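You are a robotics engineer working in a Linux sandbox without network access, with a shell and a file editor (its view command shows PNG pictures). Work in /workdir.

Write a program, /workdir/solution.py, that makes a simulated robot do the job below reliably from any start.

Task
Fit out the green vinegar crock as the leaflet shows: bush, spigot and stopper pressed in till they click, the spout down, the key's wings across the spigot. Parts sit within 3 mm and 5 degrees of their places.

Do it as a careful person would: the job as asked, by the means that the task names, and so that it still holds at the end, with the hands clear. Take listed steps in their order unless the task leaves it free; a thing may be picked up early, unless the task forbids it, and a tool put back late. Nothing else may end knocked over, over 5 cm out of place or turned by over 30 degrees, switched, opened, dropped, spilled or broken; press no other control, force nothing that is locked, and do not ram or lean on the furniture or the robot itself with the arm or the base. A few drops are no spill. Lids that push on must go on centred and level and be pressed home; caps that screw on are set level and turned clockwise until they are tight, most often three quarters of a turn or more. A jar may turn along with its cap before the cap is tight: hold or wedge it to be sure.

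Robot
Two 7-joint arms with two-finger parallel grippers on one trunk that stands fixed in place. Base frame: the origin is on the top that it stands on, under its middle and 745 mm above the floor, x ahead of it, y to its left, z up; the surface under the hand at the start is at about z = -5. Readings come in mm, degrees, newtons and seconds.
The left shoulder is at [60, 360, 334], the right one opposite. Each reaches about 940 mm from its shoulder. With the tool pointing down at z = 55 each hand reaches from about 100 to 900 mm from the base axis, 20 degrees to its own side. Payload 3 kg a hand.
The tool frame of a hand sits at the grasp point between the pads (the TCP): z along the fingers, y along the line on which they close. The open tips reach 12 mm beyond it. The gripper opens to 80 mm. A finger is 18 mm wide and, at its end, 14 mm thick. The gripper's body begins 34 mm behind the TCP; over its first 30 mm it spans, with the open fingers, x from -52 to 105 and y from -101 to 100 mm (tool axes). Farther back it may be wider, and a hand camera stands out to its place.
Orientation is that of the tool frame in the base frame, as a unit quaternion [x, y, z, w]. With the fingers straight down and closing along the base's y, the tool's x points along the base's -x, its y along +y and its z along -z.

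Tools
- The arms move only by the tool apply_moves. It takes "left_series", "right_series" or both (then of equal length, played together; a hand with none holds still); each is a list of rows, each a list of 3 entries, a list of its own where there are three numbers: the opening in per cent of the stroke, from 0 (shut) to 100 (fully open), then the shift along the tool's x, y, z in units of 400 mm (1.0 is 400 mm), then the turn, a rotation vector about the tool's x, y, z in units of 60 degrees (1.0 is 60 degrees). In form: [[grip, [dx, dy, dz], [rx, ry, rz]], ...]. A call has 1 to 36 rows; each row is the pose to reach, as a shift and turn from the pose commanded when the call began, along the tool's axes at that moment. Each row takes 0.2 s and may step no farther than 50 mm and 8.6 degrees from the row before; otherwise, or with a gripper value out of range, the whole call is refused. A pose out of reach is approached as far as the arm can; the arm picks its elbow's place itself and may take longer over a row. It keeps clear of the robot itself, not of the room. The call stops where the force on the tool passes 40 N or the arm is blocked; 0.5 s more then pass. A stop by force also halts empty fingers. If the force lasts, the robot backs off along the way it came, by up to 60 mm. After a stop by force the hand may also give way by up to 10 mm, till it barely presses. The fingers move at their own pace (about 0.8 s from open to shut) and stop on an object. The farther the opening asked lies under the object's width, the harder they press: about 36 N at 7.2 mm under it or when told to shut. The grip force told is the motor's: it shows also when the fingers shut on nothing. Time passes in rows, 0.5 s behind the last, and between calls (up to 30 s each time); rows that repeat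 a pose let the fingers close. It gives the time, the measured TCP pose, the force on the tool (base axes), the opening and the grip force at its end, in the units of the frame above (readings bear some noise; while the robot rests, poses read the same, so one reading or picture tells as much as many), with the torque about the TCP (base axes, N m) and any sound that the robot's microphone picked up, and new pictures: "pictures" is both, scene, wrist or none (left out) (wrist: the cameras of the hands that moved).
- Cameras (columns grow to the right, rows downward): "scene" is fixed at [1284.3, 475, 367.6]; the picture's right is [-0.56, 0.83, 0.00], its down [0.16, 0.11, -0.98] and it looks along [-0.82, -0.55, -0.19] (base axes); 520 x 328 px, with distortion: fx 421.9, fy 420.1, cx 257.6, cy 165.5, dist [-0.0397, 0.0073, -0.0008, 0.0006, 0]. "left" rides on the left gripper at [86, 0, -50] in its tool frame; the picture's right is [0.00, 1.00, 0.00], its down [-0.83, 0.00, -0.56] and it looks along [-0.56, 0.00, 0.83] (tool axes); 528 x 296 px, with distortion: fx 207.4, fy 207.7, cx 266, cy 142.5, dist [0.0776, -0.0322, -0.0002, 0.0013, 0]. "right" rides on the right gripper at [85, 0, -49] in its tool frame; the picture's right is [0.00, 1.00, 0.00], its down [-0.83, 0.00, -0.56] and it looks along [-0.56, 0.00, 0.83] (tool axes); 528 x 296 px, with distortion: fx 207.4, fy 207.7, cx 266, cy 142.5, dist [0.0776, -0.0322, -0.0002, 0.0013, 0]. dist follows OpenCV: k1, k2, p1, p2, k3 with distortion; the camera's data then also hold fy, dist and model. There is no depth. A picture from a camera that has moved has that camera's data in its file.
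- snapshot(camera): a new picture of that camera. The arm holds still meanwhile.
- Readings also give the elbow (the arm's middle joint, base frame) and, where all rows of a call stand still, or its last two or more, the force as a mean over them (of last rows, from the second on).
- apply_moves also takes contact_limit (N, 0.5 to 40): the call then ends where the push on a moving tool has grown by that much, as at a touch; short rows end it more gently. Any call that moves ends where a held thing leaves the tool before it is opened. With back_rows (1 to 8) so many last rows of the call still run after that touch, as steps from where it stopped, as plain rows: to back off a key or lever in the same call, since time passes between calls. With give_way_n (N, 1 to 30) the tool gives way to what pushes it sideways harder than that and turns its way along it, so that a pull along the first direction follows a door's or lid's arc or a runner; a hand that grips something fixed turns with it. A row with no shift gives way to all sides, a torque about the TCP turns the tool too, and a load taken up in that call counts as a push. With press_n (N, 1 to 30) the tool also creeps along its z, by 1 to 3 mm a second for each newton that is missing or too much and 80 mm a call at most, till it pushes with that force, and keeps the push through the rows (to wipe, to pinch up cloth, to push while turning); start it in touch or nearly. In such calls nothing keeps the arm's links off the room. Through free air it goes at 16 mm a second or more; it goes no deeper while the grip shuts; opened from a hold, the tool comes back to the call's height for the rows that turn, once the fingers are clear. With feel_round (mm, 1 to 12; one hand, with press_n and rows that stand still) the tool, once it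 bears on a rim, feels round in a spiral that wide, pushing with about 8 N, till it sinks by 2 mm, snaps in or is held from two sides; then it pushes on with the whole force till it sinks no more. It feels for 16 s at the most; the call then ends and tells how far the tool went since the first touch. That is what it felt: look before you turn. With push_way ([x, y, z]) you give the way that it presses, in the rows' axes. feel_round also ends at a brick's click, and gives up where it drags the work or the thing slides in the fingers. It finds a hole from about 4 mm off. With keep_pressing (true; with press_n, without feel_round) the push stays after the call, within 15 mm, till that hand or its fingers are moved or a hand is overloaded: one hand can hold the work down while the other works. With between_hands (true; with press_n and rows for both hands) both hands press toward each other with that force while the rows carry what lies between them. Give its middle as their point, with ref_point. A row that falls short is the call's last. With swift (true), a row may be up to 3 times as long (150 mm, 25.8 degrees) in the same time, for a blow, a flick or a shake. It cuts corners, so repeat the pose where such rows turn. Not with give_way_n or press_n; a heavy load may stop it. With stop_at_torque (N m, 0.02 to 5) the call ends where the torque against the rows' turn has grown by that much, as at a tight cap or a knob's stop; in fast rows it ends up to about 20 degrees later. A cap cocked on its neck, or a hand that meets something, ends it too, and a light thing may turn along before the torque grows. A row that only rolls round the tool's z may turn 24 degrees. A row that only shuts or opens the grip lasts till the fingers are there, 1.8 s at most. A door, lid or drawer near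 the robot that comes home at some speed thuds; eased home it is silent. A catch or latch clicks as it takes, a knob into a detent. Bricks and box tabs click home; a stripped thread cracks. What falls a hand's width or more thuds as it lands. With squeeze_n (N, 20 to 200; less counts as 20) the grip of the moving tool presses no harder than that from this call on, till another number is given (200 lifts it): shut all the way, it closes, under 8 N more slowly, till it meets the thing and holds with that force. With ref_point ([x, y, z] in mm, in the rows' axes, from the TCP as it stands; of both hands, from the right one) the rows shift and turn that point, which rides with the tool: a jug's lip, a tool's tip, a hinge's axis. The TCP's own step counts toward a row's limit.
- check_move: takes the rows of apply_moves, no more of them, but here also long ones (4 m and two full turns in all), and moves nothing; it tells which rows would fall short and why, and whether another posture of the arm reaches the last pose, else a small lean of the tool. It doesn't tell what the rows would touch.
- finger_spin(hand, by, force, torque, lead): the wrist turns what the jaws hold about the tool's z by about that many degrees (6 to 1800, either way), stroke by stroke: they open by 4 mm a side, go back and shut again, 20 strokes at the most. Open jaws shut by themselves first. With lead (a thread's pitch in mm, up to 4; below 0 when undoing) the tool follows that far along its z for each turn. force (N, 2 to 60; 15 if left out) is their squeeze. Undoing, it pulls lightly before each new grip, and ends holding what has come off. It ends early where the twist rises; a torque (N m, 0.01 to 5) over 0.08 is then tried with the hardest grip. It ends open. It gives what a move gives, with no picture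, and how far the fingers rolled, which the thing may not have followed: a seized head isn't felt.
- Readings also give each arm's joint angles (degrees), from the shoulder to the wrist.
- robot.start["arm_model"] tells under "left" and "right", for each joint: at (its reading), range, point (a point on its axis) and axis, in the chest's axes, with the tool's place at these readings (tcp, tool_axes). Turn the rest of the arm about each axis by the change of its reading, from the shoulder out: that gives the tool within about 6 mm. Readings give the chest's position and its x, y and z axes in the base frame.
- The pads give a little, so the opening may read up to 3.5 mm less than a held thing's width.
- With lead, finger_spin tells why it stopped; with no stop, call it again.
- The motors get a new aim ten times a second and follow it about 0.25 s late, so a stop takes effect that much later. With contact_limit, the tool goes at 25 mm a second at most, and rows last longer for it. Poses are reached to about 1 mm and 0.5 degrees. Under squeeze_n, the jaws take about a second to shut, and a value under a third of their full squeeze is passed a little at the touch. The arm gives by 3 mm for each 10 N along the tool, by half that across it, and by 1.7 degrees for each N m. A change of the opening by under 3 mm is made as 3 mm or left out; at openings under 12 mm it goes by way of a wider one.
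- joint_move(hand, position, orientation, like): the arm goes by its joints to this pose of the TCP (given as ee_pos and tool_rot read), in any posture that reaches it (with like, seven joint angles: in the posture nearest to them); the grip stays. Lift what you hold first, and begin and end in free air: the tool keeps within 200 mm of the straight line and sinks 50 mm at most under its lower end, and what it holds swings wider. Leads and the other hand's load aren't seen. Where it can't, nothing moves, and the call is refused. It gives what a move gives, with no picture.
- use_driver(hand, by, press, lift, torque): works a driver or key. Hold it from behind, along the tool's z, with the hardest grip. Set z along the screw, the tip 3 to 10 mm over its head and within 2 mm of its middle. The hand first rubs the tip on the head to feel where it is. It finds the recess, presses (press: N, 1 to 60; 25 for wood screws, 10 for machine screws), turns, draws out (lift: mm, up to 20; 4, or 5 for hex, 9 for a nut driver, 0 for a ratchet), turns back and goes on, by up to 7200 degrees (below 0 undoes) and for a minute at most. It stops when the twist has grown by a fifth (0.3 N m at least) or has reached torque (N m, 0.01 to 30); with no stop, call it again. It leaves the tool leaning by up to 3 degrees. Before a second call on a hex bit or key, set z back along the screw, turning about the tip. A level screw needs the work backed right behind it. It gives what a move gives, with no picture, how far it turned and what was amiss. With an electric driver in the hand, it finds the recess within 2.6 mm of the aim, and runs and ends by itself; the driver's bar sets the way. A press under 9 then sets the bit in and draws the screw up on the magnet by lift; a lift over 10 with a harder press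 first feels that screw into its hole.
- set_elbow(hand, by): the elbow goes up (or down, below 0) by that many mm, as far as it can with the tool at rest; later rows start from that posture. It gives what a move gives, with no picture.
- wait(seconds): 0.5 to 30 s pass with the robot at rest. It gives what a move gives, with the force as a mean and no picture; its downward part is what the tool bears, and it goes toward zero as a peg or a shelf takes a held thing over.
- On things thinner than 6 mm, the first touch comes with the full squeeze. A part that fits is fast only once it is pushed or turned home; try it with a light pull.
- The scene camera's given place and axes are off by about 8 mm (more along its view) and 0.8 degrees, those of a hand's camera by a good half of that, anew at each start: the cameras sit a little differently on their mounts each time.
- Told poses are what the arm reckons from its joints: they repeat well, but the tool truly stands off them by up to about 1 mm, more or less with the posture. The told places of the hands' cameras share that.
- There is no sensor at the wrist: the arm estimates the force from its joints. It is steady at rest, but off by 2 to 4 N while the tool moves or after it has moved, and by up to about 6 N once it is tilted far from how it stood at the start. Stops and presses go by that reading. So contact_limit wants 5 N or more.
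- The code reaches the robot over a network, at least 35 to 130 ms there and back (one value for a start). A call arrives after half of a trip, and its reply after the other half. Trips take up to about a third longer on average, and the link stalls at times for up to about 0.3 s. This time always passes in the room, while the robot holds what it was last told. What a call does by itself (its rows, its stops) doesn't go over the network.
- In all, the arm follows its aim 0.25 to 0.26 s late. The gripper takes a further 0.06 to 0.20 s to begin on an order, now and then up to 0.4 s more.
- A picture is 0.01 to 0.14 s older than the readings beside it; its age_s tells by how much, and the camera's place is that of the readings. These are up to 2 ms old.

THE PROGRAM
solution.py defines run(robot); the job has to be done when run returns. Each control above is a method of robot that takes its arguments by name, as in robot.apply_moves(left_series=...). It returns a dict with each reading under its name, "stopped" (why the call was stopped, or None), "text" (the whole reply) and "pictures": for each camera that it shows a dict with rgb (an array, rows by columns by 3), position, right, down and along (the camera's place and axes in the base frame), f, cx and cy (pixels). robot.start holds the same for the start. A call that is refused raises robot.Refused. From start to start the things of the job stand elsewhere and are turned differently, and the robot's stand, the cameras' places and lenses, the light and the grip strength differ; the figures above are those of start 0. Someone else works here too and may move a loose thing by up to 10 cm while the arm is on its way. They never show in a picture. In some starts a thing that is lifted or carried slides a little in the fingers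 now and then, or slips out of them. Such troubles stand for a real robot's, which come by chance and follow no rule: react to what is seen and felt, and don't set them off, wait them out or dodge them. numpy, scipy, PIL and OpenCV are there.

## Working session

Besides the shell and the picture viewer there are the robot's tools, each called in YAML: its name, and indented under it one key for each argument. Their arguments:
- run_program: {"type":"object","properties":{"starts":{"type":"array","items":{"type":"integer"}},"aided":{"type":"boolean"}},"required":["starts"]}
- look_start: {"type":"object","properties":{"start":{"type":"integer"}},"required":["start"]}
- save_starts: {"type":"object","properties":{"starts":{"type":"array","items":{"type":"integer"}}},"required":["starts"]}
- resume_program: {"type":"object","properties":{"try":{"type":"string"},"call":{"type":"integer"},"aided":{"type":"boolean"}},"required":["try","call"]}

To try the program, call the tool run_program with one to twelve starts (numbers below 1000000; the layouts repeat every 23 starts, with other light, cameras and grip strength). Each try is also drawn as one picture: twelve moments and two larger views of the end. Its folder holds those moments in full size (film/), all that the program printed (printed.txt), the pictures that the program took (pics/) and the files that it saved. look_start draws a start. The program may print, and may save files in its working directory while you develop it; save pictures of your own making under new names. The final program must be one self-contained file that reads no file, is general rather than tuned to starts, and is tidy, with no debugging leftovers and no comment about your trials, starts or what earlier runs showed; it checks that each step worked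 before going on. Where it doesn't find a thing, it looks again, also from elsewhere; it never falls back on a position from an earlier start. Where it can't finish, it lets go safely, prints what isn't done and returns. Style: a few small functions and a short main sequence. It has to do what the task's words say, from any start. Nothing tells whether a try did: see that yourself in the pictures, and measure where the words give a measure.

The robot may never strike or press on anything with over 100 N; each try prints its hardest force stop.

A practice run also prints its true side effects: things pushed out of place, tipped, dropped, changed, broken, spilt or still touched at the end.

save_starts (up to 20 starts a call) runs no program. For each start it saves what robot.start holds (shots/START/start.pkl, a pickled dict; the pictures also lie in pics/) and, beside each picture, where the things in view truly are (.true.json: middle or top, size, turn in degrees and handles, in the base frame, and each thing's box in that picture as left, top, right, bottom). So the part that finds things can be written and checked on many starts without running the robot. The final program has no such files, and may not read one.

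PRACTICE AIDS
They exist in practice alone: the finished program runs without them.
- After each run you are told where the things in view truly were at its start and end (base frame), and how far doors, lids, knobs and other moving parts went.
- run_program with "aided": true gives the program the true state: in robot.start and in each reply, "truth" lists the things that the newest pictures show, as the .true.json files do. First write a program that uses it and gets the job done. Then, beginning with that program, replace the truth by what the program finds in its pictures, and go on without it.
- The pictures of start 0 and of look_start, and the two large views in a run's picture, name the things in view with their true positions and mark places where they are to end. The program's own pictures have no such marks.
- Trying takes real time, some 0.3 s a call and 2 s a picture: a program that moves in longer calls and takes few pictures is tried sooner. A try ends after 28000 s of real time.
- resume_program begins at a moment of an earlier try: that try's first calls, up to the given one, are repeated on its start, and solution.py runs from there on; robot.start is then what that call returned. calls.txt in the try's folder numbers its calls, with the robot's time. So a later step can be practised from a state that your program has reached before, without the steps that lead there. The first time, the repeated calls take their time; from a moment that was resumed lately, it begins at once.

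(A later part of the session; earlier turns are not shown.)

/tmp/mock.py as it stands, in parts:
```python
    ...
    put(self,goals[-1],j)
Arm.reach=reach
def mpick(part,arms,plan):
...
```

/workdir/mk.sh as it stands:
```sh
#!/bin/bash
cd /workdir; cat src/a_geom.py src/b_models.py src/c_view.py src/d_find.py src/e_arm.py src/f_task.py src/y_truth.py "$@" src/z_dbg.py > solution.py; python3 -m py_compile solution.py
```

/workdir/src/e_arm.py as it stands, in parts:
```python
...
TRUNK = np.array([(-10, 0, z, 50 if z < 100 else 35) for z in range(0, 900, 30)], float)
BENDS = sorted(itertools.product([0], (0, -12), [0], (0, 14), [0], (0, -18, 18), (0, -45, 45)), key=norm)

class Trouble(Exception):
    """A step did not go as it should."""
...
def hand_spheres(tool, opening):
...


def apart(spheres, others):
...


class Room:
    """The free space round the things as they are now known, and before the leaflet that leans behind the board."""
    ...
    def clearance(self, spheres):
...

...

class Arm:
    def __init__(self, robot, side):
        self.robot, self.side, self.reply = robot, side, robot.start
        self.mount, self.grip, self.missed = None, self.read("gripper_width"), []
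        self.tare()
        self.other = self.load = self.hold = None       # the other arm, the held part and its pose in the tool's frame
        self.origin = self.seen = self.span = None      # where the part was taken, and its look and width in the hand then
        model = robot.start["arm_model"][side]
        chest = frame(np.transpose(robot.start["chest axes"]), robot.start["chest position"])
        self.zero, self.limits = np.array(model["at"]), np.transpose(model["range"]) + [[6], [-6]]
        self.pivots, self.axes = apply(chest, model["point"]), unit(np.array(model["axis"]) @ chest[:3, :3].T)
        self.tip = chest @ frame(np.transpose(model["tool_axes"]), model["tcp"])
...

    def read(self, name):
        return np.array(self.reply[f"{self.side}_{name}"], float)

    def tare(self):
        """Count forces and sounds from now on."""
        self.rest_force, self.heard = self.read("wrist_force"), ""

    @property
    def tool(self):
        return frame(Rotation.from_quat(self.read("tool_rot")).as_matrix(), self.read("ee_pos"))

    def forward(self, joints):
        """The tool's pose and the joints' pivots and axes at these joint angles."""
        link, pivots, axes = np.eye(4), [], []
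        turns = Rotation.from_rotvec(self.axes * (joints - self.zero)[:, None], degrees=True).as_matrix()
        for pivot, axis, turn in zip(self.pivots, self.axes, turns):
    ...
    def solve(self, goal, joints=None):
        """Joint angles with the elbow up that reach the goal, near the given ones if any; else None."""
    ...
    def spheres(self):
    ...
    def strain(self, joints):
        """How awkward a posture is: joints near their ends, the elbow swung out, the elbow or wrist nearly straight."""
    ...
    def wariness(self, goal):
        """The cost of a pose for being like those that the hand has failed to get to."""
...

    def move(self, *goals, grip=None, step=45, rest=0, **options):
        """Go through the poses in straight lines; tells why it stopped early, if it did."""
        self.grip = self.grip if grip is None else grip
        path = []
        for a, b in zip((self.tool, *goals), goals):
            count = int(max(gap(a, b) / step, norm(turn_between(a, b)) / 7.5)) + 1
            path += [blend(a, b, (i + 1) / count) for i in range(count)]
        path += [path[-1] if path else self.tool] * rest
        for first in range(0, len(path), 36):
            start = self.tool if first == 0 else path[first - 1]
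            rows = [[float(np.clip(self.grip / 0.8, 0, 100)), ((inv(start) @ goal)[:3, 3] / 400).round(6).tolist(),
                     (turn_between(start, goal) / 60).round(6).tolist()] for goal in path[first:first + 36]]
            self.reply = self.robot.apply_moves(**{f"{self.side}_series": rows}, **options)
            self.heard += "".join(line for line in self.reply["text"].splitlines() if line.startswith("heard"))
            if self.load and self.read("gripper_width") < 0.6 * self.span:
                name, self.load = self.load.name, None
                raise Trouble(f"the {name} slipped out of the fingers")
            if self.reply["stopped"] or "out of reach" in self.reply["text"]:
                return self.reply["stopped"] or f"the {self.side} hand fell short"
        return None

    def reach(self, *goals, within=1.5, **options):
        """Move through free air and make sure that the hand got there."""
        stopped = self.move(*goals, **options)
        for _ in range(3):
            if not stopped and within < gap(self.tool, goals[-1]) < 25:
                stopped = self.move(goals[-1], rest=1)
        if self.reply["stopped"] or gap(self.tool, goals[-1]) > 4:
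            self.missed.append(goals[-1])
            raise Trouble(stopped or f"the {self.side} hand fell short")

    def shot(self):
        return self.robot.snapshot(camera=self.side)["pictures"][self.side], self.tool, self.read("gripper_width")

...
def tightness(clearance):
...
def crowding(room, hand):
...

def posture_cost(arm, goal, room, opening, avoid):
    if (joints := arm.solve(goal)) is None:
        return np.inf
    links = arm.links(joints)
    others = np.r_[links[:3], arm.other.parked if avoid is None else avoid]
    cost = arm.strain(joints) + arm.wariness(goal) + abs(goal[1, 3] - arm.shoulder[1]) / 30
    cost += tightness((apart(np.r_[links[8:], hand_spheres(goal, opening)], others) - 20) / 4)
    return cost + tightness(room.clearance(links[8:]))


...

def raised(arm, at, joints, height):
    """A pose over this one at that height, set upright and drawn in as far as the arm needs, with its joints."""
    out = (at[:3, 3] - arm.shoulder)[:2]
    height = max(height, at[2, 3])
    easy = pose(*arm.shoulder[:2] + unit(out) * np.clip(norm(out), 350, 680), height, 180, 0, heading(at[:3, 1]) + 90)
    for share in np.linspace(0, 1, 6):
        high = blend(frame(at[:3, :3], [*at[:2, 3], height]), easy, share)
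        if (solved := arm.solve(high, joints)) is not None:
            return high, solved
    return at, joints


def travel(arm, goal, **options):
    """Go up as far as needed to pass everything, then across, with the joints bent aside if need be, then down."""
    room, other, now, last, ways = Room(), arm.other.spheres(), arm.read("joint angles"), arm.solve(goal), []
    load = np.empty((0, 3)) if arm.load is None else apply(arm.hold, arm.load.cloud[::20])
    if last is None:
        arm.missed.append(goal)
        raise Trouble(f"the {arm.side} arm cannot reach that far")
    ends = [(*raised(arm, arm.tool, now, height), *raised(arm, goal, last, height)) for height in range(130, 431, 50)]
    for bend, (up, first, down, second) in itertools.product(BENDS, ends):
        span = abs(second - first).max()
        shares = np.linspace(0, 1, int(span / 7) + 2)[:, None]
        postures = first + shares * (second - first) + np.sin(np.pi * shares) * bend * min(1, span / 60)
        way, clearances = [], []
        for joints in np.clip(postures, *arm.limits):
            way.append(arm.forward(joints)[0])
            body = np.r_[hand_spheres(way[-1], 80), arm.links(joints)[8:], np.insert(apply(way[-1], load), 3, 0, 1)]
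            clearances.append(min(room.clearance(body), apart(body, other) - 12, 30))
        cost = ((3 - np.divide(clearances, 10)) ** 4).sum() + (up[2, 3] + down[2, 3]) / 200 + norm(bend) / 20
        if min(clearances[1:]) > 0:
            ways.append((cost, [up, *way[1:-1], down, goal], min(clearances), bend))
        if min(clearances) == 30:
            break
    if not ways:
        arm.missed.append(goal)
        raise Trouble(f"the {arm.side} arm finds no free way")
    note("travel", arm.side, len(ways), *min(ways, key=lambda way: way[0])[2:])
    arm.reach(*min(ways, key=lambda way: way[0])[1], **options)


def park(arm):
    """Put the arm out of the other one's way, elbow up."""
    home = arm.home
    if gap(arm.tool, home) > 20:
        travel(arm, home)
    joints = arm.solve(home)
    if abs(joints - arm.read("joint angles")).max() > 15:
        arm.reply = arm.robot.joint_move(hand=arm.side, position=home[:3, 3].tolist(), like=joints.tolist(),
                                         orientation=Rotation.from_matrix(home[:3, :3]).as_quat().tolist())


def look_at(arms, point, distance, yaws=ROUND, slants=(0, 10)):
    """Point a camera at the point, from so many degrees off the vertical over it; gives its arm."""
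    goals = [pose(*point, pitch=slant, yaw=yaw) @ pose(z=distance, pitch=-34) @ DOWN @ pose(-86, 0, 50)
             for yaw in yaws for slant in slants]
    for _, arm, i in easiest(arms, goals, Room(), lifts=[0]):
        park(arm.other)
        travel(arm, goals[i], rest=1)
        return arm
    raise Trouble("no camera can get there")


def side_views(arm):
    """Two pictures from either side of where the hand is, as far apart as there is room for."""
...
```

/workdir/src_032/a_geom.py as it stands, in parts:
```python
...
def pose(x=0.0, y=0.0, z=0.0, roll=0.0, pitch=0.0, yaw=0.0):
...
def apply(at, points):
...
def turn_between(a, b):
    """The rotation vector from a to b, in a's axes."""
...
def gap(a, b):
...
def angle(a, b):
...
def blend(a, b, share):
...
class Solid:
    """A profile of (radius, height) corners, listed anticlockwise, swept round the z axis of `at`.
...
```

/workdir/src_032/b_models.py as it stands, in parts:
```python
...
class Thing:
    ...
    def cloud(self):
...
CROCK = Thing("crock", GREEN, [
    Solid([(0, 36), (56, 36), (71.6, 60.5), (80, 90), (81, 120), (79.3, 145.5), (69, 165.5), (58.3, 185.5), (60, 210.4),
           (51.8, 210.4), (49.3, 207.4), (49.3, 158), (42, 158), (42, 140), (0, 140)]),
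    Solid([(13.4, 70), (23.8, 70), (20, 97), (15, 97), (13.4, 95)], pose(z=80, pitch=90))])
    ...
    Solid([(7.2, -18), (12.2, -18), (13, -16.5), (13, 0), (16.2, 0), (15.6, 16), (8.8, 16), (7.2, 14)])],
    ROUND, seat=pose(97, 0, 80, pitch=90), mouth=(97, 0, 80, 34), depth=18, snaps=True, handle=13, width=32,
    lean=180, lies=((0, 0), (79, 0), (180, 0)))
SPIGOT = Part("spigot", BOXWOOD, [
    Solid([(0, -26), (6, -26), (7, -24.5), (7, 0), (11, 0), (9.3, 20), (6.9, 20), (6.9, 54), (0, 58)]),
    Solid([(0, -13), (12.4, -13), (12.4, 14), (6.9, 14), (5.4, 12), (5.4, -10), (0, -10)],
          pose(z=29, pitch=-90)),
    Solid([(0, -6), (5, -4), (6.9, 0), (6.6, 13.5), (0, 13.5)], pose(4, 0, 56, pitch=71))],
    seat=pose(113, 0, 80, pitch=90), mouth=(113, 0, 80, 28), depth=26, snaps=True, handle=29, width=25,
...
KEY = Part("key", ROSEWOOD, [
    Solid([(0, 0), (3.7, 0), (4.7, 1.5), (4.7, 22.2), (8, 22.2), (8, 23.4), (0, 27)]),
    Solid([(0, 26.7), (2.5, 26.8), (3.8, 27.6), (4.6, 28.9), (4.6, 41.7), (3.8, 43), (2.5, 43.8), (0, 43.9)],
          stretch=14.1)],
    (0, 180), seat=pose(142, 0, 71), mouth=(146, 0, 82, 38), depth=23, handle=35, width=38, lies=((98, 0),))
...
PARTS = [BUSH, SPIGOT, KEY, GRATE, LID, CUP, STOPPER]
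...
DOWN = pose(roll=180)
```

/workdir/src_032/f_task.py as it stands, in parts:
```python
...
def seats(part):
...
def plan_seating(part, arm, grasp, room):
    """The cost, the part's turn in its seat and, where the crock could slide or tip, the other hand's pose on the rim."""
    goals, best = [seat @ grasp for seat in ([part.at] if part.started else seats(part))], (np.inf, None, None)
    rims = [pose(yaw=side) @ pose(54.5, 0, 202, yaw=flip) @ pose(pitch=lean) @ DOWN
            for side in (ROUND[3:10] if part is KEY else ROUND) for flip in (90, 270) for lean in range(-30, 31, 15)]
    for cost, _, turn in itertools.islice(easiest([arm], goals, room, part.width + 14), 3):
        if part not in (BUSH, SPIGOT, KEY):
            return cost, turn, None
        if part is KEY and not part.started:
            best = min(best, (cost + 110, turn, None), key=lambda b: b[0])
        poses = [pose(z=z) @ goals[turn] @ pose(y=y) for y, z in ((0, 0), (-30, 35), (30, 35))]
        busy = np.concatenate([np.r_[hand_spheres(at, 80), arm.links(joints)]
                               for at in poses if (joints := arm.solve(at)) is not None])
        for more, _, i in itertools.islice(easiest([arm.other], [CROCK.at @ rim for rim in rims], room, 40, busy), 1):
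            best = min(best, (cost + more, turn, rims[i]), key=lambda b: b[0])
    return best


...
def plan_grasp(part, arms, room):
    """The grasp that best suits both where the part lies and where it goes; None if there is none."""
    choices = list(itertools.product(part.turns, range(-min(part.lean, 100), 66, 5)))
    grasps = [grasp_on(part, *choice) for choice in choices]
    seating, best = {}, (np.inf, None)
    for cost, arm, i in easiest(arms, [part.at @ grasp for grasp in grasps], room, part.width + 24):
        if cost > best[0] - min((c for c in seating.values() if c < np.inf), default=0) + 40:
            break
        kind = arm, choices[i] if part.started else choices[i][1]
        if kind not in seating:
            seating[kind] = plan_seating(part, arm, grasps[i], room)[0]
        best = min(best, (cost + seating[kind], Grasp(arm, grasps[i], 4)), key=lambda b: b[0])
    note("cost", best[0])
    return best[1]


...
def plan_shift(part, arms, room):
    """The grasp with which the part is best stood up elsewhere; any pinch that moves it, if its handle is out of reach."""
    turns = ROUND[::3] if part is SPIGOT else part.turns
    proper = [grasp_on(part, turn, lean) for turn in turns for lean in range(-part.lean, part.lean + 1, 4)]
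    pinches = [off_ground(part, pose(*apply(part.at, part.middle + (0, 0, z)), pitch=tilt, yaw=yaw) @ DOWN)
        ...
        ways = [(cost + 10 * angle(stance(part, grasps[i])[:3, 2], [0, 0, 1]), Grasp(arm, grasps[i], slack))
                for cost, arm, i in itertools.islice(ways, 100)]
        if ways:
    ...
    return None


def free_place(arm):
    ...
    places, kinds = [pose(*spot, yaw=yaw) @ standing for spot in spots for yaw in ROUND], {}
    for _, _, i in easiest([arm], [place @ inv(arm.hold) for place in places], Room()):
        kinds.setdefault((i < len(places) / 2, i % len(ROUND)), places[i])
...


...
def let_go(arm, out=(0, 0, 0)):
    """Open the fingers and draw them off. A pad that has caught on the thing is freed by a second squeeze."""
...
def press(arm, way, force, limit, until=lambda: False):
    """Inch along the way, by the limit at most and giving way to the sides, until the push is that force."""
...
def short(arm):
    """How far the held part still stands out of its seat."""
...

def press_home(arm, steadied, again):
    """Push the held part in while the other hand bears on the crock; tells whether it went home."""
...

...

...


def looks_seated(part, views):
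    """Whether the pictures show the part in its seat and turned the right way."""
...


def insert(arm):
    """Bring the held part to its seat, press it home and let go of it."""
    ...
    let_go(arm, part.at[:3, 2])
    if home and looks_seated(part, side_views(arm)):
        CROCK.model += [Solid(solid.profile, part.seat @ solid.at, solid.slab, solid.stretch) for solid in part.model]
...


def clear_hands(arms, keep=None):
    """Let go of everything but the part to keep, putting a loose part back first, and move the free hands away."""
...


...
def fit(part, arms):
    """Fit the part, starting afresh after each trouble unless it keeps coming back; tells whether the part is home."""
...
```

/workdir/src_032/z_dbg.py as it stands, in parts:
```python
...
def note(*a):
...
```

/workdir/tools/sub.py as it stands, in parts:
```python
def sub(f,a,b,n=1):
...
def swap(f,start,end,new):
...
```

```bash
cd /workdir && python3 - <<'E'
exec(open('tools/sub.py').read())
f='src/e_arm.py'
sub('src/b_models.py',"handle=13, width=32","handle=16.5, width=32")
sub(f,"""class Arm:
    def __init__(""","""class Arm:
    clicks = 0      # how many catches hold, going by the sounds heard

    def __init__(""")
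swap(f,"    def tare(self):","    @property",'''    def tare(self):
        self.rest_force = self.read("wrist_force")

    def call(self, control, **arguments):
        reply = getattr(self.robot, control)(**arguments)
        sounds = "".join(line for line in reply["text"].splitlines() if line.startswith("heard"))
        Arm.clicks += sounds.count("snap") - sounds.count("pop")
        return reply

''')
swap(f,"    def move(self, *goals","    def reach(",'''    def series(self, start, goals):
        return {f"{self.side}_series": [
            [float(np.clip(self.grip / 0.8, 0, 100)), ((inv(start) @ goal)[:3, 3] / 400).round(6).tolist(),
             (turn_between(start, goal) / 60).round(6).tolist()] for goal in goals]}

    def can_follow(self, way):
        return "fall short" not in self.call("check_move", **self.series(self.tool, way))["text"]

    def move(self, *goals, grip=None, step=45, rest=0, **options):
        """Go through the poses in straight lines; tells why it stopped early, if it did."""
        self.grip = self.grip if grip is None else grip
        path = [self.tool]
        for a, b in zip((self.tool, *goals), goals):
            count = int(max(gap(a, b) / step, norm(turn_between(a, b)) / 7.5)) + 1
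            path += [blend(a, b, (i + 1) / count) for i in range(count)]
        path += [path[-1]] * rest
        for i in range(0, len(path) - 1, 36):
            self.reply = self.call("apply_moves", **self.series(path[i], path[i + 1:i + 37]), **options)
            if self.load and self.read("gripper_width") < 0.6 * self.span:
                name, self.load = self.load.name, None
                raise Trouble(f"the {name} slipped out of the fingers")
            if self.reply["stopped"] or "out of reach" in self.reply["text"]:
                return self.reply["stopped"] or f"the {self.side} hand fell short"
        return None

''')
sub(f,'self.robot.snapshot(camera=self.side)','self.call("snapshot", camera=self.side)')
swap(f,"def posture_cost(","def raised(",'''def cheapest(choices, *costs):
    """Yields (sum of the costs, choice), cheapest first. The later costs are only worked out as they are needed."""
    queue = [(0, i, choice, costs) for i, choice in enumerate(choices)]
    while queue and queue[0][0] < np.inf:
        total, i, choice, untried = heapq.heappop(queue)
        if untried:
            heapq.heappush(queue, (total + untried[0](*choice), i, choice, untried[1:]))
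        else:
            yield total, choice


def easiest(arms, goals, room, opening=80, avoid=None, lifts=(0, 75)):
    """Yields (cost, (arm, index)) for the tool poses that an arm can take and hover over, the easiest first."""
    rough = [crowding(room, hand_spheres(goal, opening)) + angle(goal[:3, 2], [0, 0, -1]) / 2
             if goal[2, 2] < -0.2 else np.inf for goal in goals]

    def posture(arm, i):
        costs = []
        for goal in (pose(z=lift) @ goals[i] for lift in lifts):
            if (joints := arm.solve(goal)) is None:
                return np.inf
            links = arm.links(joints)
            others = np.r_[links[:3], arm.other.parked if avoid is None else avoid]
            costs.append(arm.strain(joints) + tightness(room.clearance(links[8:]))
                         + tightness((apart(np.r_[links[8:], hand_spheres(goal, opening)], others) - 20) / 4))
        return max(costs)

    return cheapest(itertools.product(arms, range(len(goals))),
                    lambda arm, i: rough[i] + abs(goals[i][1, 3] - arm.shoulder[1]) / 30,
                    lambda arm, i: arm.wariness(goals[i]), posture)


''')
swap(f,"def travel(","def park(",'''def travel(arm, goal, **options):
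    """Go up as far as needed to pass everything, then across, with the joints bent aside if need be, then down."""
    room, other, now, last = Room(), arm.other.spheres(), arm.read("joint angles"), arm.solve(goal)
    load = np.empty((0, 3)) if arm.load is None else apply(arm.hold, arm.load.cloud[::20])
    ends = {height: (raised(arm, arm.tool, now, height), raised(arm, goal, last, height))
            for height in range(130, 431, 50) if last is not None}
    ways, blocked = {}, []

    def risk(height, bend):
        (up, first), (down, second) = ends[height]
        span, tools, clearances = abs(second - first).max(), [], []
        shares = np.linspace(0, 1, min(int(span / 7) + 2, 35))[:, None]
        for joints in first + shares * (second - first) + np.sin(np.pi * shares) * bend * min(1, span / 60):
            joints = np.clip(joints, *arm.limits)
            tools.append(arm.forward(joints)[0])
            body = np.r_[hand_spheres(tools[-1], 80), arm.links(joints)[8:], np.insert(apply(tools[-1], load), 3, 0, 1)]
            clearances.append(min(room.clearance(body), apart(body, other) - 12, 30))
            if clearances[-1] <= 0 and len(tools) > 1:
                return np.inf
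        ways[height, bend] = [up, *tools[1:-1], down, goal]
        return ((3 - np.divide(clearances, 10)) ** 4).sum()

    for cost, choice in cheapest(itertools.product(ends, BENDS), lambda height, bend: height / 100 + norm(bend) / 20, risk):
        if blocked.count(choice[0]) < 4 and arm.can_follow(ways[choice]):
            note("travel", arm.side, len(ways), len(blocked), cost, choice)
            return arm.reach(*ways[choice], **options)
        blocked.append(choice[0])
    arm.missed.append(goal)
    raise Trouble(f"the {arm.side} arm finds no free way")


''')
sub(f,"BENDS = sorted(itertools.product([0], (0, -12), [0], (0, 14), [0], (0, -18, 18), (0, -45, 45)), key=norm)","BENDS = list(itertools.product([0], (0, -12), [0], (0, 14), [0], (0, -18, 18), (0, -45, 45)))")
sub(f,"""arm.robot.joint_move(hand=arm.side, position=home[:3, 3].tolist(), like=joints.tolist(),
                                         orientation""","""arm.call("joint_move", hand=arm.side, position=home[:3, 3].tolist(), like=joints.tolist(),
                             orientation""")
sub(f,"for _, arm, i in easiest(","for _, (arm, i) in easiest(")
f='src/f_task.py'
sub(f,"for cost, _, turn in","for cost, (_, turn) in")
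sub(f,"for more, _, i in","for more, (_, i) in")
sub(f,"for cost, arm, i in easiest(","for cost, (arm, i) in easiest(")
sub(f,"for cost, arm, i in itertools","for cost, (arm, i) in itertools")
sub(f,"for _, _, i in easiest(","for _, (_, i) in easiest(")
swap(f,"def press_home(","def looks_seated(",'''def clicks_due(part):
    """How many of the catches up to this part's have not been heard to take, or have popped open since."""
    return sum(other.snaps for other in PARTS[:PARTS.index(part) + 1]) - Arm.clicks


def press_home(arm, steadied, again):
    """Push the held part in while the other hand bears on the crock; tells whether it went home."""
    part, way = arm.load, -seats(arm.load)[0][:3, 2]
    force = 33 if part.snaps else 10 if part is KEY and not steadied else 20
    if steadied:
        press(arm.other, DOWN[:3, 2], 22, 8)
    home = press(arm, way, force, short(arm) + 7, lambda: part.snaps and clicks_due(part) < 1)
    silent = max(clicks_due(part), 0) * part.snaps
    press(arm, way, 2, 12)
    note("short", short(arm), Arm.clicks)
    if steadied:
        press(arm.other, DOWN[:3, 2], 0, 3)
    part.at, part.sticks = arm.tool @ arm.hold, inv(CROCK.at) @ arm.tool @ arm.hold
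    home = home and short(arm) < 1.5
    if home and again:      # what twice bears the whole force in its seat has clicked unheard
        Arm.clicks += silent
    return home or part.snaps


def count_as(part, fitted):
    """Count the part as a piece of the crock, or else as sitting loosely in its seat."""
    part.fitted, part.at, part.sticks = (True, None, None) if fitted else (False, seats(part)[0], part.seat)
    CROCK.model[2:] = [Solid(solid.profile, other.seat @ solid.at, solid.slab, solid.stretch)
                       for other in PARTS if other.fitted for solid in other.model]


''')
swap(f,"    if home and looks_seated(","def clear_hands(",'''    home = home and looks_seated(part, side_views(arm))
    if rim is not None:
        park(arm)
        let_go(arm.other)
    if home and not (part.snaps and clicks_due(part) > 0):
        count_as(part, fitted=True)
    if part is KEY and clicks_due(SPIGOT) > 0:
        SPIGOT.handle, SPIGOT.width = 55, 14        # with the key in, it is taken by its nose
        count_as(SPIGOT, fitted=False)


''')
E
grep -n "easiest(" src/*.py | cut -c1-160; sed -n '/^def fit(/,$p' src/f_task.py
```

```text
src/e_arm.py:203:def easiest(arms, goals, room, opening=80, avoid=None, lifts=(0, 75)):
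src/e_arm.py:282:    for _, (arm, i) in easiest(arms, goals, Room(), lifts=[0]):
src/f_task.py:77:    for cost, (_, turn) in itertools.islice(easiest([arm], goals, room, part.width + 14), 3):
src/f_task.py:85:        for more, (_, i) in itertools.islice(easiest([arm.other], [CROCK.at @ rim for rim in rims], room, 40, busy), 1):
src/f_task.py:107:    for cost, (arm, i) in easiest(arms, [part.at @ grasp for grasp in grasps], room, part.width + 24):
src/f_task.py:135:        ways = easiest(arms, [part.at @ grasp for grasp in grasps], room, min(80, part.width + 20 + slack))
src/f_task.py:150:    for _, (_, i) in easiest([arm], [place @ inv(arm.hold) for place in places], Room()):
def fit(part, arms):
    """Fit the part, starting afresh after each trouble unless it keeps coming back; tells whether the part is home."""
    lost, troubles = CROCK.at is None, []
    for attempt in range(10):
        try:
            if attempt:
                clear_hands(arms, keep=part if attempt % 3 and not lost else None)
            if lost:
                survey(arms, attempt)
                lost = False
            if not any(arm.load for arm in arms):
                make_ready(part, arms)
                pick(part, arms, plan_grasp)
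            insert(next(arm for arm in arms if arm.load))
        except (Trouble, arms[0].robot.Refused) as trouble:
            print(f"{part.name}: {trouble}")
            note("TROUBLE", trouble)
            lost = lost or isinstance(trouble, Lost)
            troubles.append(str(trouble))
        if part.fitted or any(troubles.count(trouble) > 3 for trouble in troubles):
            break
    return part.fitted


def run(robot):
    arms = left, right = Arm(robot, "left"), Arm(robot, "right")
    left.other, right.other = right, left
    for part in PARTS:
        note("=====", part.name)
        if not fit(part, arms):
            print("Not fitted:", ", ".join(part.name for part in PARTS if not part.fitted))
            break
    try:
        clear_hands(arms)
    except (Trouble, robot.Refused) as trouble:
        print(f"The hands are not parked: {trouble}")
```

```bash
cd /workdir && python3 - <<'E'
exec(open('tools/sub.py').read())
f='src/f_task.py'
sub(f,'''    if part is KEY and clicks_due(SPIGOT) > 0:
        SPIGOT.handle, SPIGOT.width = 55, 14        # with the key in, it is taken by its nose
        count_as(SPIGOT, fitted=False)
''','')
swap(f,"def run(robot):",None,'''def next_part():
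    """The first part that is not home. A spigot that pops loose under the key is pressed in again by its nose."""
    if SPIGOT.fitted and KEY.fitted and clicks_due(SPIGOT) > 0:
        SPIGOT.handle, SPIGOT.width = 55, 14
        count_as(SPIGOT, fitted=False)
    return next((part for part in PARTS if not part.fitted), None)


def run(robot):
    arms = left, right = Arm(robot, "left"), Arm(robot, "right")
    left.other, right.other = right, left
    while part := next_part():
        note("=====", part.name)
        if not fit(part, arms):
            print("Not fitted:", ", ".join(part.name for part in PARTS if not part.fitted))
            break
    try:
        clear_hands(arms)
    except (Trouble, robot.Refused) as trouble:
        print(f"The hands are not parked: {trouble}")
''')
E
cat > /tmp/pop.py <<'E'

_ph=press_home; _np=next_part; _st={}
def next_part():
    if KEY.fitted and 'a' not in _st: _st['a']=1; Arm.clicks-=1
    return _np()
def press_home(arm, steadied, again):
    if 'a' in _st and 'b' not in _st:
        _st['b']=1; Arm.clicks+=1; way=seats(SPIGOT)[0][:3,2]
        press(arm.other, DOWN[:3, 2], 22, 8)
        press(arm, way, 33, 4, lambda: Arm.clicks<2)
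        press(arm, way, 0, 4)
        press(arm.other, DOWN[:3, 2], 0, 3)
        print('pulled; clicks',Arm.clicks)
        return False
    return _ph(arm, steadied, again)
E
./mk.sh /tmp/pop.py; sed -i 's/^Arm.reach=reach/Arm.reach=reach; Arm.can_follow=lambda s,w:True/' /tmp/mock.py; OMP_NUM_THREADS=1 python3 /tmp/mock.py 0 19 & OMP_NUM_THREADS=1 python3 /tmp/mock.py 0 21; wait
```

```text
0 21  bus:r55/212 spi:r60/200 key:l5/201 gra:l10/119 lid:l0/57 cup:r45/136 sto:l30/113 120s
0 19  bus:r55/212 spi:r60/192 key:r25/245 gra:l20/189 lid:l0/58 cup:l15/128 sto:l30/113 121s
```

run_program:
  starts: [42]
  aided: true

```text
start 42: the program ran to its end; ended at 556 s after 317 calls; force stops 1, the hardest at 40 N; side effects: none; picture: runs/036_start42/film.png
truly, at the start (base frame, mm): spigot key middle [671.0, 126.0, 28.0], turned -138.0 degrees; round wooden grate middle [106.0, -225.0, 32.0], turned -48.0 degrees; stoneware lid middle [681.0, 248.0, 26.0], turned 40.0 degrees; filling cup middle [199.0, -264.0, 38.0], turned 178.0 degrees; cork bush middle [338.0, -185.0, 28.0], turned 41.0 degrees; boxwood spigot middle [653.0, 79.0, 35.0], turned 41.0 degrees; knobbed stopper middle [482.0, 149.0, 24.0], turned -101.0 degrees; leaflet middle [384.0, 425.0, 126.0], turned 34.0 degrees; stoneware crock middle [411.0, 35.0, 111.0], turned 41.0 degrees; crock parts board middle [451.0, -10.0, 16.0], turned 41.0 degrees
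truly, at the end (base frame, mm): spigot key middle [671.0, 126.0, 28.0], turned -138.0 degrees; round wooden grate middle [106.0, -225.0, 32.0], turned -48.0 degrees; stoneware lid middle [681.0, 248.0, 26.0], turned 40.0 degrees; filling cup middle [199.0, -264.0, 38.0], turned 178.0 degrees; cork bush middle [298.0, 208.0, 10.0], turned -76.0 degrees; boxwood spigot middle [653.0, 78.0, 35.0], turned 41.0 degrees; knobbed stopper middle [482.0, 149.0, 24.0], turned -101.0 degrees; stoneware crock middle [461.0, 561.0, 99.0], turned 60.0 degrees; leaflet middle [269.0, 587.0, 126.0], turned 74.0 degrees
truly, parts that move: brown carton left bottom flap turns from 90 (shut) to 0 (open) degrees: 0 at the start, 0 to 0 on the way, 0 at the end; brown carton front bottom flap turns from 90 (shut) to 0 (open) degrees: 0 at the start, 0 to 0 on the way, 0 at the end; brown carton back bottom flap turns from 90 (shut) to 0 (open) degrees: 0 at the start, 0 to 0 on the way, 0 at the end; brown carton right bottom flap turns from 90 (shut) to 0 (open) degrees: -0 at the start, -0 to -0 on the way, -0 at the end
bush: the left arm finds no free way
bush: stopped in row 2 (left hand): the force on the tool passed its limit at 40 N (the readings are from after the stop); the commanded pose is now the measured one
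bush: the crock is not where it was
bush: the crock is not seen clearly
bush: the crock is not in sight
bush: the crock is not seen clearly
bush: the crock is not in sight
bush: the crock is not in sight
bush: the crock is not in sight
Not fitted: bush, spigot, key, grate, lid, cup, stopper
```

```bash
cd /workdir; grep -n "TROUBLE" runs/036_start42/log.txt | cut -c1-120; awk '/CHECK before bush/{f=1} f' runs/036_start42/log.txt | grep -v snapshot | sed -E "s/apply_moves //; s/ t=[0-9.]+//; s/ \{\}//" | cut -c1-250 | awk '/heard: snap/{g=1} g' | head -70
```

```text
60:# TROUBLE the left arm finds no free way
182:# TROUBLE stopped in row 2 (left hand): the force on the tool passed its limit at 40 N (the readings are from after 
226:# TROUBLE the crock is not where it was
270:# TROUBLE the crock is not seen clearly
298:# TROUBLE the crock is not in sight
343:# TROUBLE the crock is not seen clearly
374:# TROUBLE the crock is not in sight
401:# TROUBLE the crock is not in sight
428:# TROUBLE the crock is not in sight
```

View /workdir/runs/036_start42/film.png

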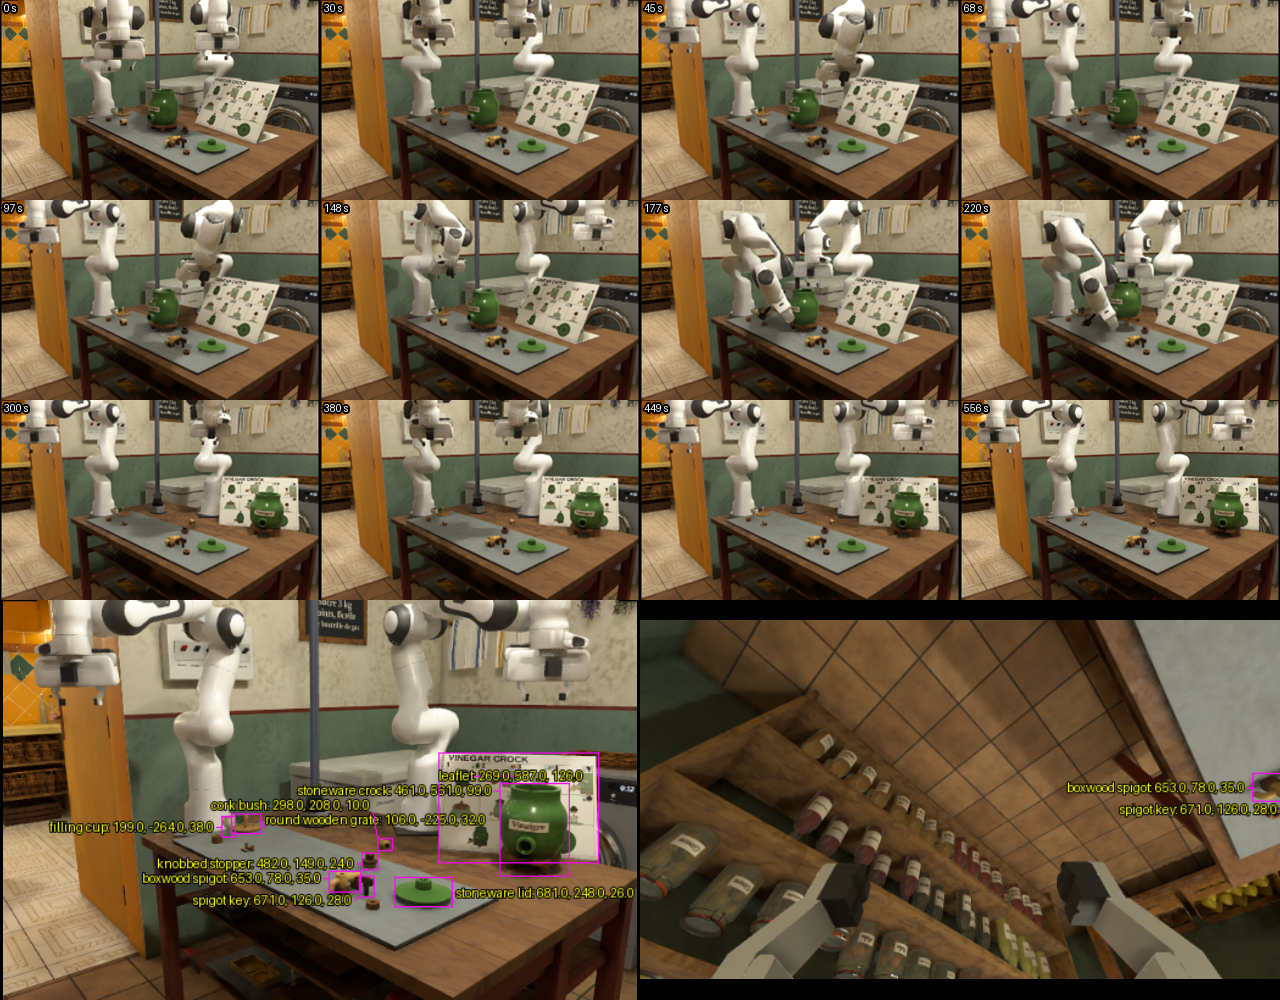

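```bash
cd /workdir && sed -n '122,226p' runs/036_start42/log.txt | grep -v snapshot | sed -E "s/apply_moves //; s/ t=[0-9.]+//; s/ \{\}//; s/ q=[^]]*\]//" | cut -c1-170
```

```text
# find stopper 1.46
# CHECK survey stopper err [-0.1 -0.8  0.3] tilt 0
# find bush 1.59
# CHECK survey bush err [ 0.3 -0.5 -0.2] yaw -3.0 tilt 90
# find key 1.54
# CHECK survey key err [-0.7 -2.5 -0.2] yaw 1.2 tilt 0
# cost 212.71
# cost 212.71
# plan bush right 55.0 plan_grasp 4
95 check_move right every row is in reach
# travel right 1 0 1.3 (130, (0, 0, 0, 0, 0, 0, 0))
96 right p=[350.7, -200.5, 104.7] F=[-1.3, 0.6, -0.5] w=79.9/0.0 
97 right p=[326.8, -218.6, 105.1] F=[1.1, 1.4, -2.9] w=79.9/0.1 
99 right p=[374.1, -181.3, 104.7] F=[-0.7, -0.9, -1.8] w=79.9/0.1 
101 right p=[351.2, -200.9, 104.9] F=[1.5, 1.7, -1.2] w=79.9/0.0 
# track bush 0.82 0.8
# CHECK hover bush err [ 1.  -0.7 -1. ] yaw 0.0 tilt 90
102 right p=[351.3, -200.3, 63.8] F=[0.7, 0.1, -0.6] w=56.1/0.0 
# track bush 0.8 0.77
# CHECK near bush err [ 1.1 -0.8 -0.8] yaw 0.1 tilt 90
104 right {'contact_limit': 8} p=[350.8, -199.7, 29.1] F=[0.3, -0.1, -1.3] w=56.1/0.1 
105 right {'squeeze_n': 60} p=[350.8, -199.8, 29.2] F=[0.2, 0.0, -1.3] w=30.9/37.9 
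# slid 3.5 [ 0.12 -0.1  -0.22] [ 0.04 -0.67  0.06] 0.62 0.74
107 right p=[351.1, -199.7, 79.1] F=[0.1, 0.1, -3.2] w=30.9/38.0 
108 check_move right every row is in reach
# travel right 2 0 1.8 (180, (0, 0, 0, 0, 0, 0, 0))
109 right p=[500.5, -65.4, 123.4] F=[-0.8, 0.8, -1.9] w=30.9/38.0 
110 check_move left every row is in reach
# travel left 1 0 1.3 (130, (0, 0, 0, 0, 0, 0, 0))
111 left p=[422.5, 91.7, 252.6] F=[1.6, 0.9, -1.9] w=39.8/0.0 
# CHECK rim crock err [-0.3  1.9 -0.5] yaw 0.5 tilt 90 0.7 [-0.34  2.77 -0.39]
113 left {'contact_limit': 8} p=[422.8, 92.9, 208.0] F=[1.1, 1.0, -2.0] w=39.8/0.2 
114 left {'squeeze_n': 60} p=[424.2, 94.1, 207.8] F=[1.4, 4.5, -0.1] w=10.9/38.0 
115 right p=[480.4, -82.7, 138.0] F=[-1.0, 2.4, -2.5] w=30.9/38.1 
117 right p=[519.8, -48.3, 108.6] F=[-3.0, 0.4, -1.1] w=30.9/38.3 
119 right p=[500.8, -65.7, 123.5] F=[0.8, 2.2, -2.7] w=30.9/38.2 
# slid 2 [-0.22  0.15  0.15] [0.15 0.03 0.22] 0.66 0.78
# CHECK aim crock err [-0.  -0.6 -1.2] yaw 0.4 tilt 90 0.57 [-0.09  0.28 -1.09]
120 right p=[496.8, -61.7, 86.1] F=[-1.2, 2.2, -1.8] w=30.9/37.6 
# CHECK before bush err [-0.1 -1.7 -0.6] yaw 0.5 tilt 90
122 right {'contact_limit': 7} p=[483.5, -45.6, 87.3] F=[1.3, 0.0, -2.6] w=30.9/37.4 stopped in row 11 (right hand): the force on the tool changed by as much as was asked
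# short 1.9
123 left p=[424.3, 93.9, 207.9] F=[-0.6, 3.3, 1.8] w=10.9/37.9 
124 left p=[424.3, 93.9, 207.9] F=[-2.2, 4.0, 8.5] w=10.9/38.0 
125 left p=[424.4, 94.4, 207.9] F=[-5.1, 5.0, 11.8] w=10.9/38.1 
126 left p=[424.5, 94.9, 208.0] F=[3.6, 6.5, 12.0] w=10.9/37.9 
127 left p=[424.8, 95.2, 208.0] F=[-3.4, 6.2, 16.2] w=10.9/38.0 
128 left p=[424.8, 95.4, 207.9] F=[-7.8, 9.9, 28.2] w=11.2/37.9 
129 left p=[424.5, 95.6, 208.1] F=[9.1, 4.9, 5.1] w=11.2/38.3 
130 left p=[424.6, 95.6, 208.1] F=[-8.9, 10.3, 30.1] w=11.2/38.0 
131 left p=[424.1, 95.8, 208.0] F=[10.0, 0.4, -0.4] w=11.2/38.0 
132 left p=[424.2, 96.0, 208.0] F=[-4.7, 3.2, 3.9] w=11.2/38.2 stops so far: 1, the hardest at 40 N | stopped in row 2 (left hand): the force on the tool passed its limit
# TROUBLE stopped in row 2 (left hand): the force on the tool passed its limit at 40 N (the readings are from after the stop); the commanded pose is now the measured one
133 left p=[423.5, 93.3, 208.2] F=[0.0, -8.8, -1.5] w=25.8/0.0 stops so far: 1, the hardest at 40 N
# CAUGHT
134 left p=[424.1, 96.8, 207.9] F=[-1.3, 2.8, -2.1] w=11.2/27.4 stops so far: 1, the hardest at 40 N
135 left p=[423.2, 94.2, 207.9] F=[0.5, -9.5, -2.9] w=25.8/0.0 stops so far: 1, the hardest at 40 N
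# CAUGHT
136 left p=[424.3, 97.5, 207.9] F=[-1.3, 1.0, -3.2] w=10.9/26.4 stops so far: 1, the hardest at 40 N
137 left p=[423.5, 94.0, 208.1] F=[-1.6, -9.9, -1.3] w=25.5/0.0 stops so far: 1, the hardest at 40 N
# CAUGHT
138 left p=[424.1, 97.4, 207.9] F=[0.0, 3.9, -1.5] w=10.9/29.3 stops so far: 1, the hardest at 40 N
139 left p=[423.1, 94.4, 208.2] F=[-0.7, -9.1, -1.1] w=25.8/0.0 stops so far: 1, the hardest at 40 N
# MOVED crock [411.0, 41.0, 112.0] -> [413.0, 49.0, 151.0] yaw 41.0->41.0 tilt 92
140 left p=[422.7, 95.4, 251.2] F=[0.3, 1.0, -24.0] w=27.2/0.1 stops so far: 1, the hardest at 40 N
# MOVED crock [413.0, 49.0, 151.0] -> [421.0, 75.0, 145.0] yaw 41.0->41.0 tilt 92
141 left p=[422.2, 95.7, 244.6] F=[2.0, 0.3, -25.0] w=79.6/0.0 stops so far: 1, the hardest at 40 N
142 right p=[483.8, -45.5, 86.6] F=[-1.1, 1.4, -1.6] w=46.9/0.2 stops so far: 1, the hardest at 40 N
143 right p=[483.9, -45.8, 136.7] F=[-1.6, 2.6, -2.8] w=46.9/0.1 stops so far: 1, the hardest at 40 N
144 right p=[484.0, -45.7, 136.5] F=[-1.6, 2.6, -2.7] w=79.9/0.1 stops so far: 1, the hardest at 40 N
145 check_move left every row is in reach
# travel left 1 0 1.3 (130, (0, 0, 0, 0, 0, 0, 0))
# MOVED crock [421.0, 76.0, 145.0] -> [449.0, 559.0, 318.0] yaw 41.0->60.0 tilt 91
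# MOVED leaflet [384.0, 425.0, 126.0] -> [356.0, 503.0, 126.0] yaw 34.0->54.0 tilt 0
146 left p=[442.8, 582.1, 417.5] F=[0.4, -0.3, -25.2] w=79.6/0.3 stops so far: 1, the hardest at 40 N
# MOVED crock [449.0, 559.0, 318.0] -> [448.0, 556.0, 330.0] yaw 60.0->60.0 tilt 91
147 left p=[440.4, 576.4, 429.8] F=[0.9, 1.9, -25.2] w=79.6/0.0 stops so far: 1, the hardest at 40 N
148 check_move right every row is in reach
# travel right 1 0 1.37 (130, (0, 0, 0, 0, 0, 0, 0))
149 right p=[438.5, -575.7, 430.2] F=[0.1, 0.7, -0.9] w=79.9/0.1 stops so far: 1, the hardest at 40 N
150 joint_move right {'hand': 'right', 'position': [439.83, -576.02, 430.0], 'like': [-34.25, -22.31, 3.99, 127.4, 1.56, 74.85, -30.98], 'orientation': [0.0, 1.0, 0.0, 0.
# cost 185.79
# plan bush right 40.0 plan_grasp 4
# MOVED crock [448.0, 556.0, 330.0] -> [461.0, 561.0, 99.0] yaw 60.0->60.0 tilt 90
# MOVED leaflet [356.0, 503.0, 126.0] -> [269.0, 587.0, 126.0] yaw 54.0->74.0 tilt 0
151 check_move right every row is in reach
# travel right 1 0 1.3 (130, (0, 0, 0, 0, 0, 0, 0))
152 right p=[481.0, -47.6, 161.4] F=[-0.5, 0.5, -2.6] w=79.9/0.0 stops so far: 1, the hardest at 40 N
153 right p=[483.8, -47.6, 162.6] F=[-1.5, 1.2, -2.9] w=79.9/0.1 stops so far: 1, the hardest at 40 N
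154 right p=[461.1, -67.5, 162.1] F=[0.2, 2.3, -3.5] w=79.9/0.1 stops so far: 1, the hardest at 40 N
156 right p=[506.6, -27.7, 162.5] F=[-1.7, 0.3, -3.7] w=79.9/0.0 stops so far: 1, the hardest at 40 N
158 right p=[483.3, -47.3, 163.1] F=[1.1, 2.2, -3.3] w=79.9/0.1 stops so far: 1, the hardest at 40 N
# track bush 0.04 0.09
# CHECK aim crock err [ -47.8 -505.3   10.5] yaw -18.6 tilt 90 0.15 [ 2.24 21.28 -0.25]
# TROUBLE the crock is not where it was
```

```bash
cd /workdir && sed -n '22,61p' runs/036_start42/log.txt | grep -v snapshot | sed -E "s/apply_moves //; s/ t=[0-9.]+//; s/ \{\}//; s/F=[^]]*\]//; s/hand would fall short//" | cut -c1-230
```

```text
17 check_move right every row is in reach
# travel right 1 0 1.3 (130, (0, 0, 0, 0, 0, 0, 0))
18 right p=[440.6, -576.9, 431.1]  w=79.9/0.0 q=[-5, -24, -21, 127, -9, 76, -22] 
19 right p=[440.8, -575.4, 430.1]  w=79.9/0.0 q=[-5, -24, -21, 127, -9, 76, -22] 
20 joint_move right {'hand': 'right', 'position': [439.83, -576.02, 430.0], 'like': [-34.25, -22.31, 3.99, 127.4, 1.56, 74.85, -30.98], 'orientation': [0.0, 1.0, 0.0, 0.0]} p=[439.9, -575.9, 429.8]  w=79.9/0.1 q=[-34, -22, 3, 127,
21 check_move left every row is in reach
# travel left 1 0 1.3 (130, (0, 0, 0, 0, 0, 0, 0))
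22 left p=[657.1, 174.0, 281.6]  w=79.9/0.0 q=[10, 27, 3, 87, 15, 84, 39] 
23 left p=[656.1, 172.5, 283.1]  w=79.9/0.0 q=[10, 27, 3, 87, 15, 84, 39] 
25 check_move left left : row 24, 25, 26, 27, 28, 29, 30 (row 24: joint 7 at its end (1 is at the shoulder); short by 2.0 mm and 73.0 degrees; another posture of the arm reaches the last pose)
26 check_move left left : row 24, 25, 26, 27, 28, 29, 30 (row 24: joint 7 at its end (1 is at the shoulder); short by 2.0 mm and 73.0 degrees; another posture of the arm reaches the last pose)
27 check_move left left : row 23, 24, 25, 26, 27, 28, 29, 30 (row 23: joint 7 at its end (1 is at the shoulder); short by 3.0 mm and 81.0 degrees; another posture of the arm reaches the last pose)
28 check_move left left : row 23, 24, 25, 26, 27, 28, 29, 30 (row 23: joint 7 at its end (1 is at the shoulder); short by 3.0 mm and 81.0 degrees; another posture of the arm reaches the last pose)
29 check_move left left : row 24, 25, 26, 27, 28, 29, 30 (row 24: joint 2, 7 at its end (1 is at the shoulder); short by 3.0 mm and 71.0 degrees; another posture of the arm reaches the last pose)
30 check_move left left : row 24, 25, 26, 27, 28, 29, 30 (row 24: joint 7 at its end (1 is at the shoulder); short by 2.0 mm and 73.0 degrees; another posture of the arm reaches the last pose)
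31 check_move left left : row 23, 24, 25, 26, 27, 28, 29, 30 (row 23: joint 7 at its end (1 is at the shoulder); short by 3.0 mm and 81.0 degrees; another posture of the arm reaches the last pose)
32 check_move left left : row 23, 24, 25, 26, 27, 28, 29, 30 (row 23: joint 7 at its end (1 is at the shoulder); short by 3.0 mm and 81.0 degrees; another posture of the arm reaches the last pose)
33 check_move left left : row 24, 25, 26, 27, 28, 29, 30 (row 24: joint 2, 7 at its end (1 is at the shoulder); short by 3.0 mm and 71.0 degrees; another posture of the arm reaches the last pose)
34 check_move left left : row 24, 25, 26, 27, 28, 29, 30 (row 24: joint 7 at its end (1 is at the shoulder); short by 2.0 mm and 73.0 degrees; another posture of the arm reaches the last pose)
35 check_move left left : row 23, 24, 25, 26, 27, 28, 29, 30 (row 23: joint 7 at its end (1 is at the shoulder); short by 3.0 mm and 81.0 degrees; another posture of the arm reaches the last pose)
36 check_move left left : row 23, 24, 25, 26, 27, 28, 29, 30 (row 23: joint 7 at its end (1 is at the shoulder); short by 3.0 mm and 81.0 degrees; another posture of the arm reaches the last pose)
37 check_move left left : row 24, 25, 26, 27, 28, 29, 30 (row 24: joint 2, 7 at its end (1 is at the shoulder); short by 3.0 mm and 71.0 degrees; another posture of the arm reaches the last pose)
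38 check_move left left : row 24, 25, 26, 27, 28, 29, 30 (row 24: joint 7 at its end (1 is at the shoulder); short by 2.0 mm and 74.0 degrees; another posture of the arm reaches the last pose)
39 check_move left left : row 23, 24, 25, 26, 27, 28, 29, 30 (row 23: joint 7 at its end (1 is at the shoulder); short by 3.0 mm and 81.0 degrees; another posture of the arm reaches the last pose)
40 check_move left left : row 23, 24, 25, 26, 27, 28, 29, 30 (row 23: joint 7 at its end (1 is at the shoulder); short by 3.0 mm and 81.0 degrees; another posture of the arm reaches the last pose)
41 check_move left left : row 24, 25, 26, 27, 28, 29, 30 (row 24: joint 2, 7 at its end (1 is at the shoulder); short by 3.0 mm and 71.0 degrees; another posture of the arm reaches the last pose)
42 check_move left left : row 24, 25, 26, 27, 28, 29, 30, 31 (row 24: joint 7 at its end (1 is at the shoulder); short by 2.0 mm and 81.0 degrees; another posture of the arm reaches the last pose)
43 check_move left left : row 23, 24, 25, 26, 27, 28, 29, 30 (row 23: joint 7 at its end (1 is at the shoulder); short by 3.0 mm and 82.0 degrees; another posture of the arm reaches the last pose)
44 check_move left left : row 24, 25, 26, 27, 28, 29, 30 (row 24: the arm would meet the robot's body; short by 3.0 mm and 76.0 degrees; another posture of the arm reaches the last pose)
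45 check_move left left : row 23, 24, 25, 26, 27, 28, 29, 30 (row 23: joint 7 at its end (1 is at the shoulder); short by 3.0 mm and 83.0 degrees; another posture of the arm reaches the last pose)
46 check_move left left : row 24, 25, 26, 27, 28, 29, 30, 31 (row 24: joint 7 at its end (1 is at the shoulder); short by 2.0 mm and 83.0 degrees; another posture of the arm reaches the last pose)
47 check_move left left : row 24, 25, 26, 27, 28, 29, 30, 31 (row 24: joint 7 at its end (1 is at the shoulder); short by 3.0 mm and 82.0 degrees; another posture of the arm reaches the last pose)
48 check_move left left : row 25, 26, 27, 28, 29, 30, 31 (row 25: joint 2, 7 at its end (1 is at the shoulder); short by 3.0 mm and 69.0 degrees; another posture of the arm reaches the last pose)
49 check_move left left : row 24, 25, 26, 27, 28, 29, 30, 31 (row 24: joint 7 at its end (1 is at the shoulder); short by 3.0 mm and 83.0 degrees; another posture of the arm reaches the last pose)
50 check_move left left : row 24, 25, 26, 27, 28, 29, 30, 31 (row 24: joint 7 at its end (1 is at the shoulder); short by 3.0 mm and 84.0 degrees; another posture of the arm reaches the last pose)
51 check_move left left : row 25, 26, 27, 28, 29, 30, 31 (row 25: joint 2, 7 at its end (1 is at the shoulder); short by 2.0 mm and 70.0 degrees; another posture of the arm reaches the last pose)
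52 check_move left left : row 24, 25, 26, 27, 28, 29, 30, 31 (row 24: joint 7 at its end (1 is at the shoulder); short by 3.0 mm and 86.0 degrees; another posture of the arm reaches the last pose)
# TROUBLE the left arm finds no free way
53 left p=[656.1, 172.6, 283.0]  w=79.9/0.1 q=[10, 27, 3, 87, 15, 84, 39] 
```

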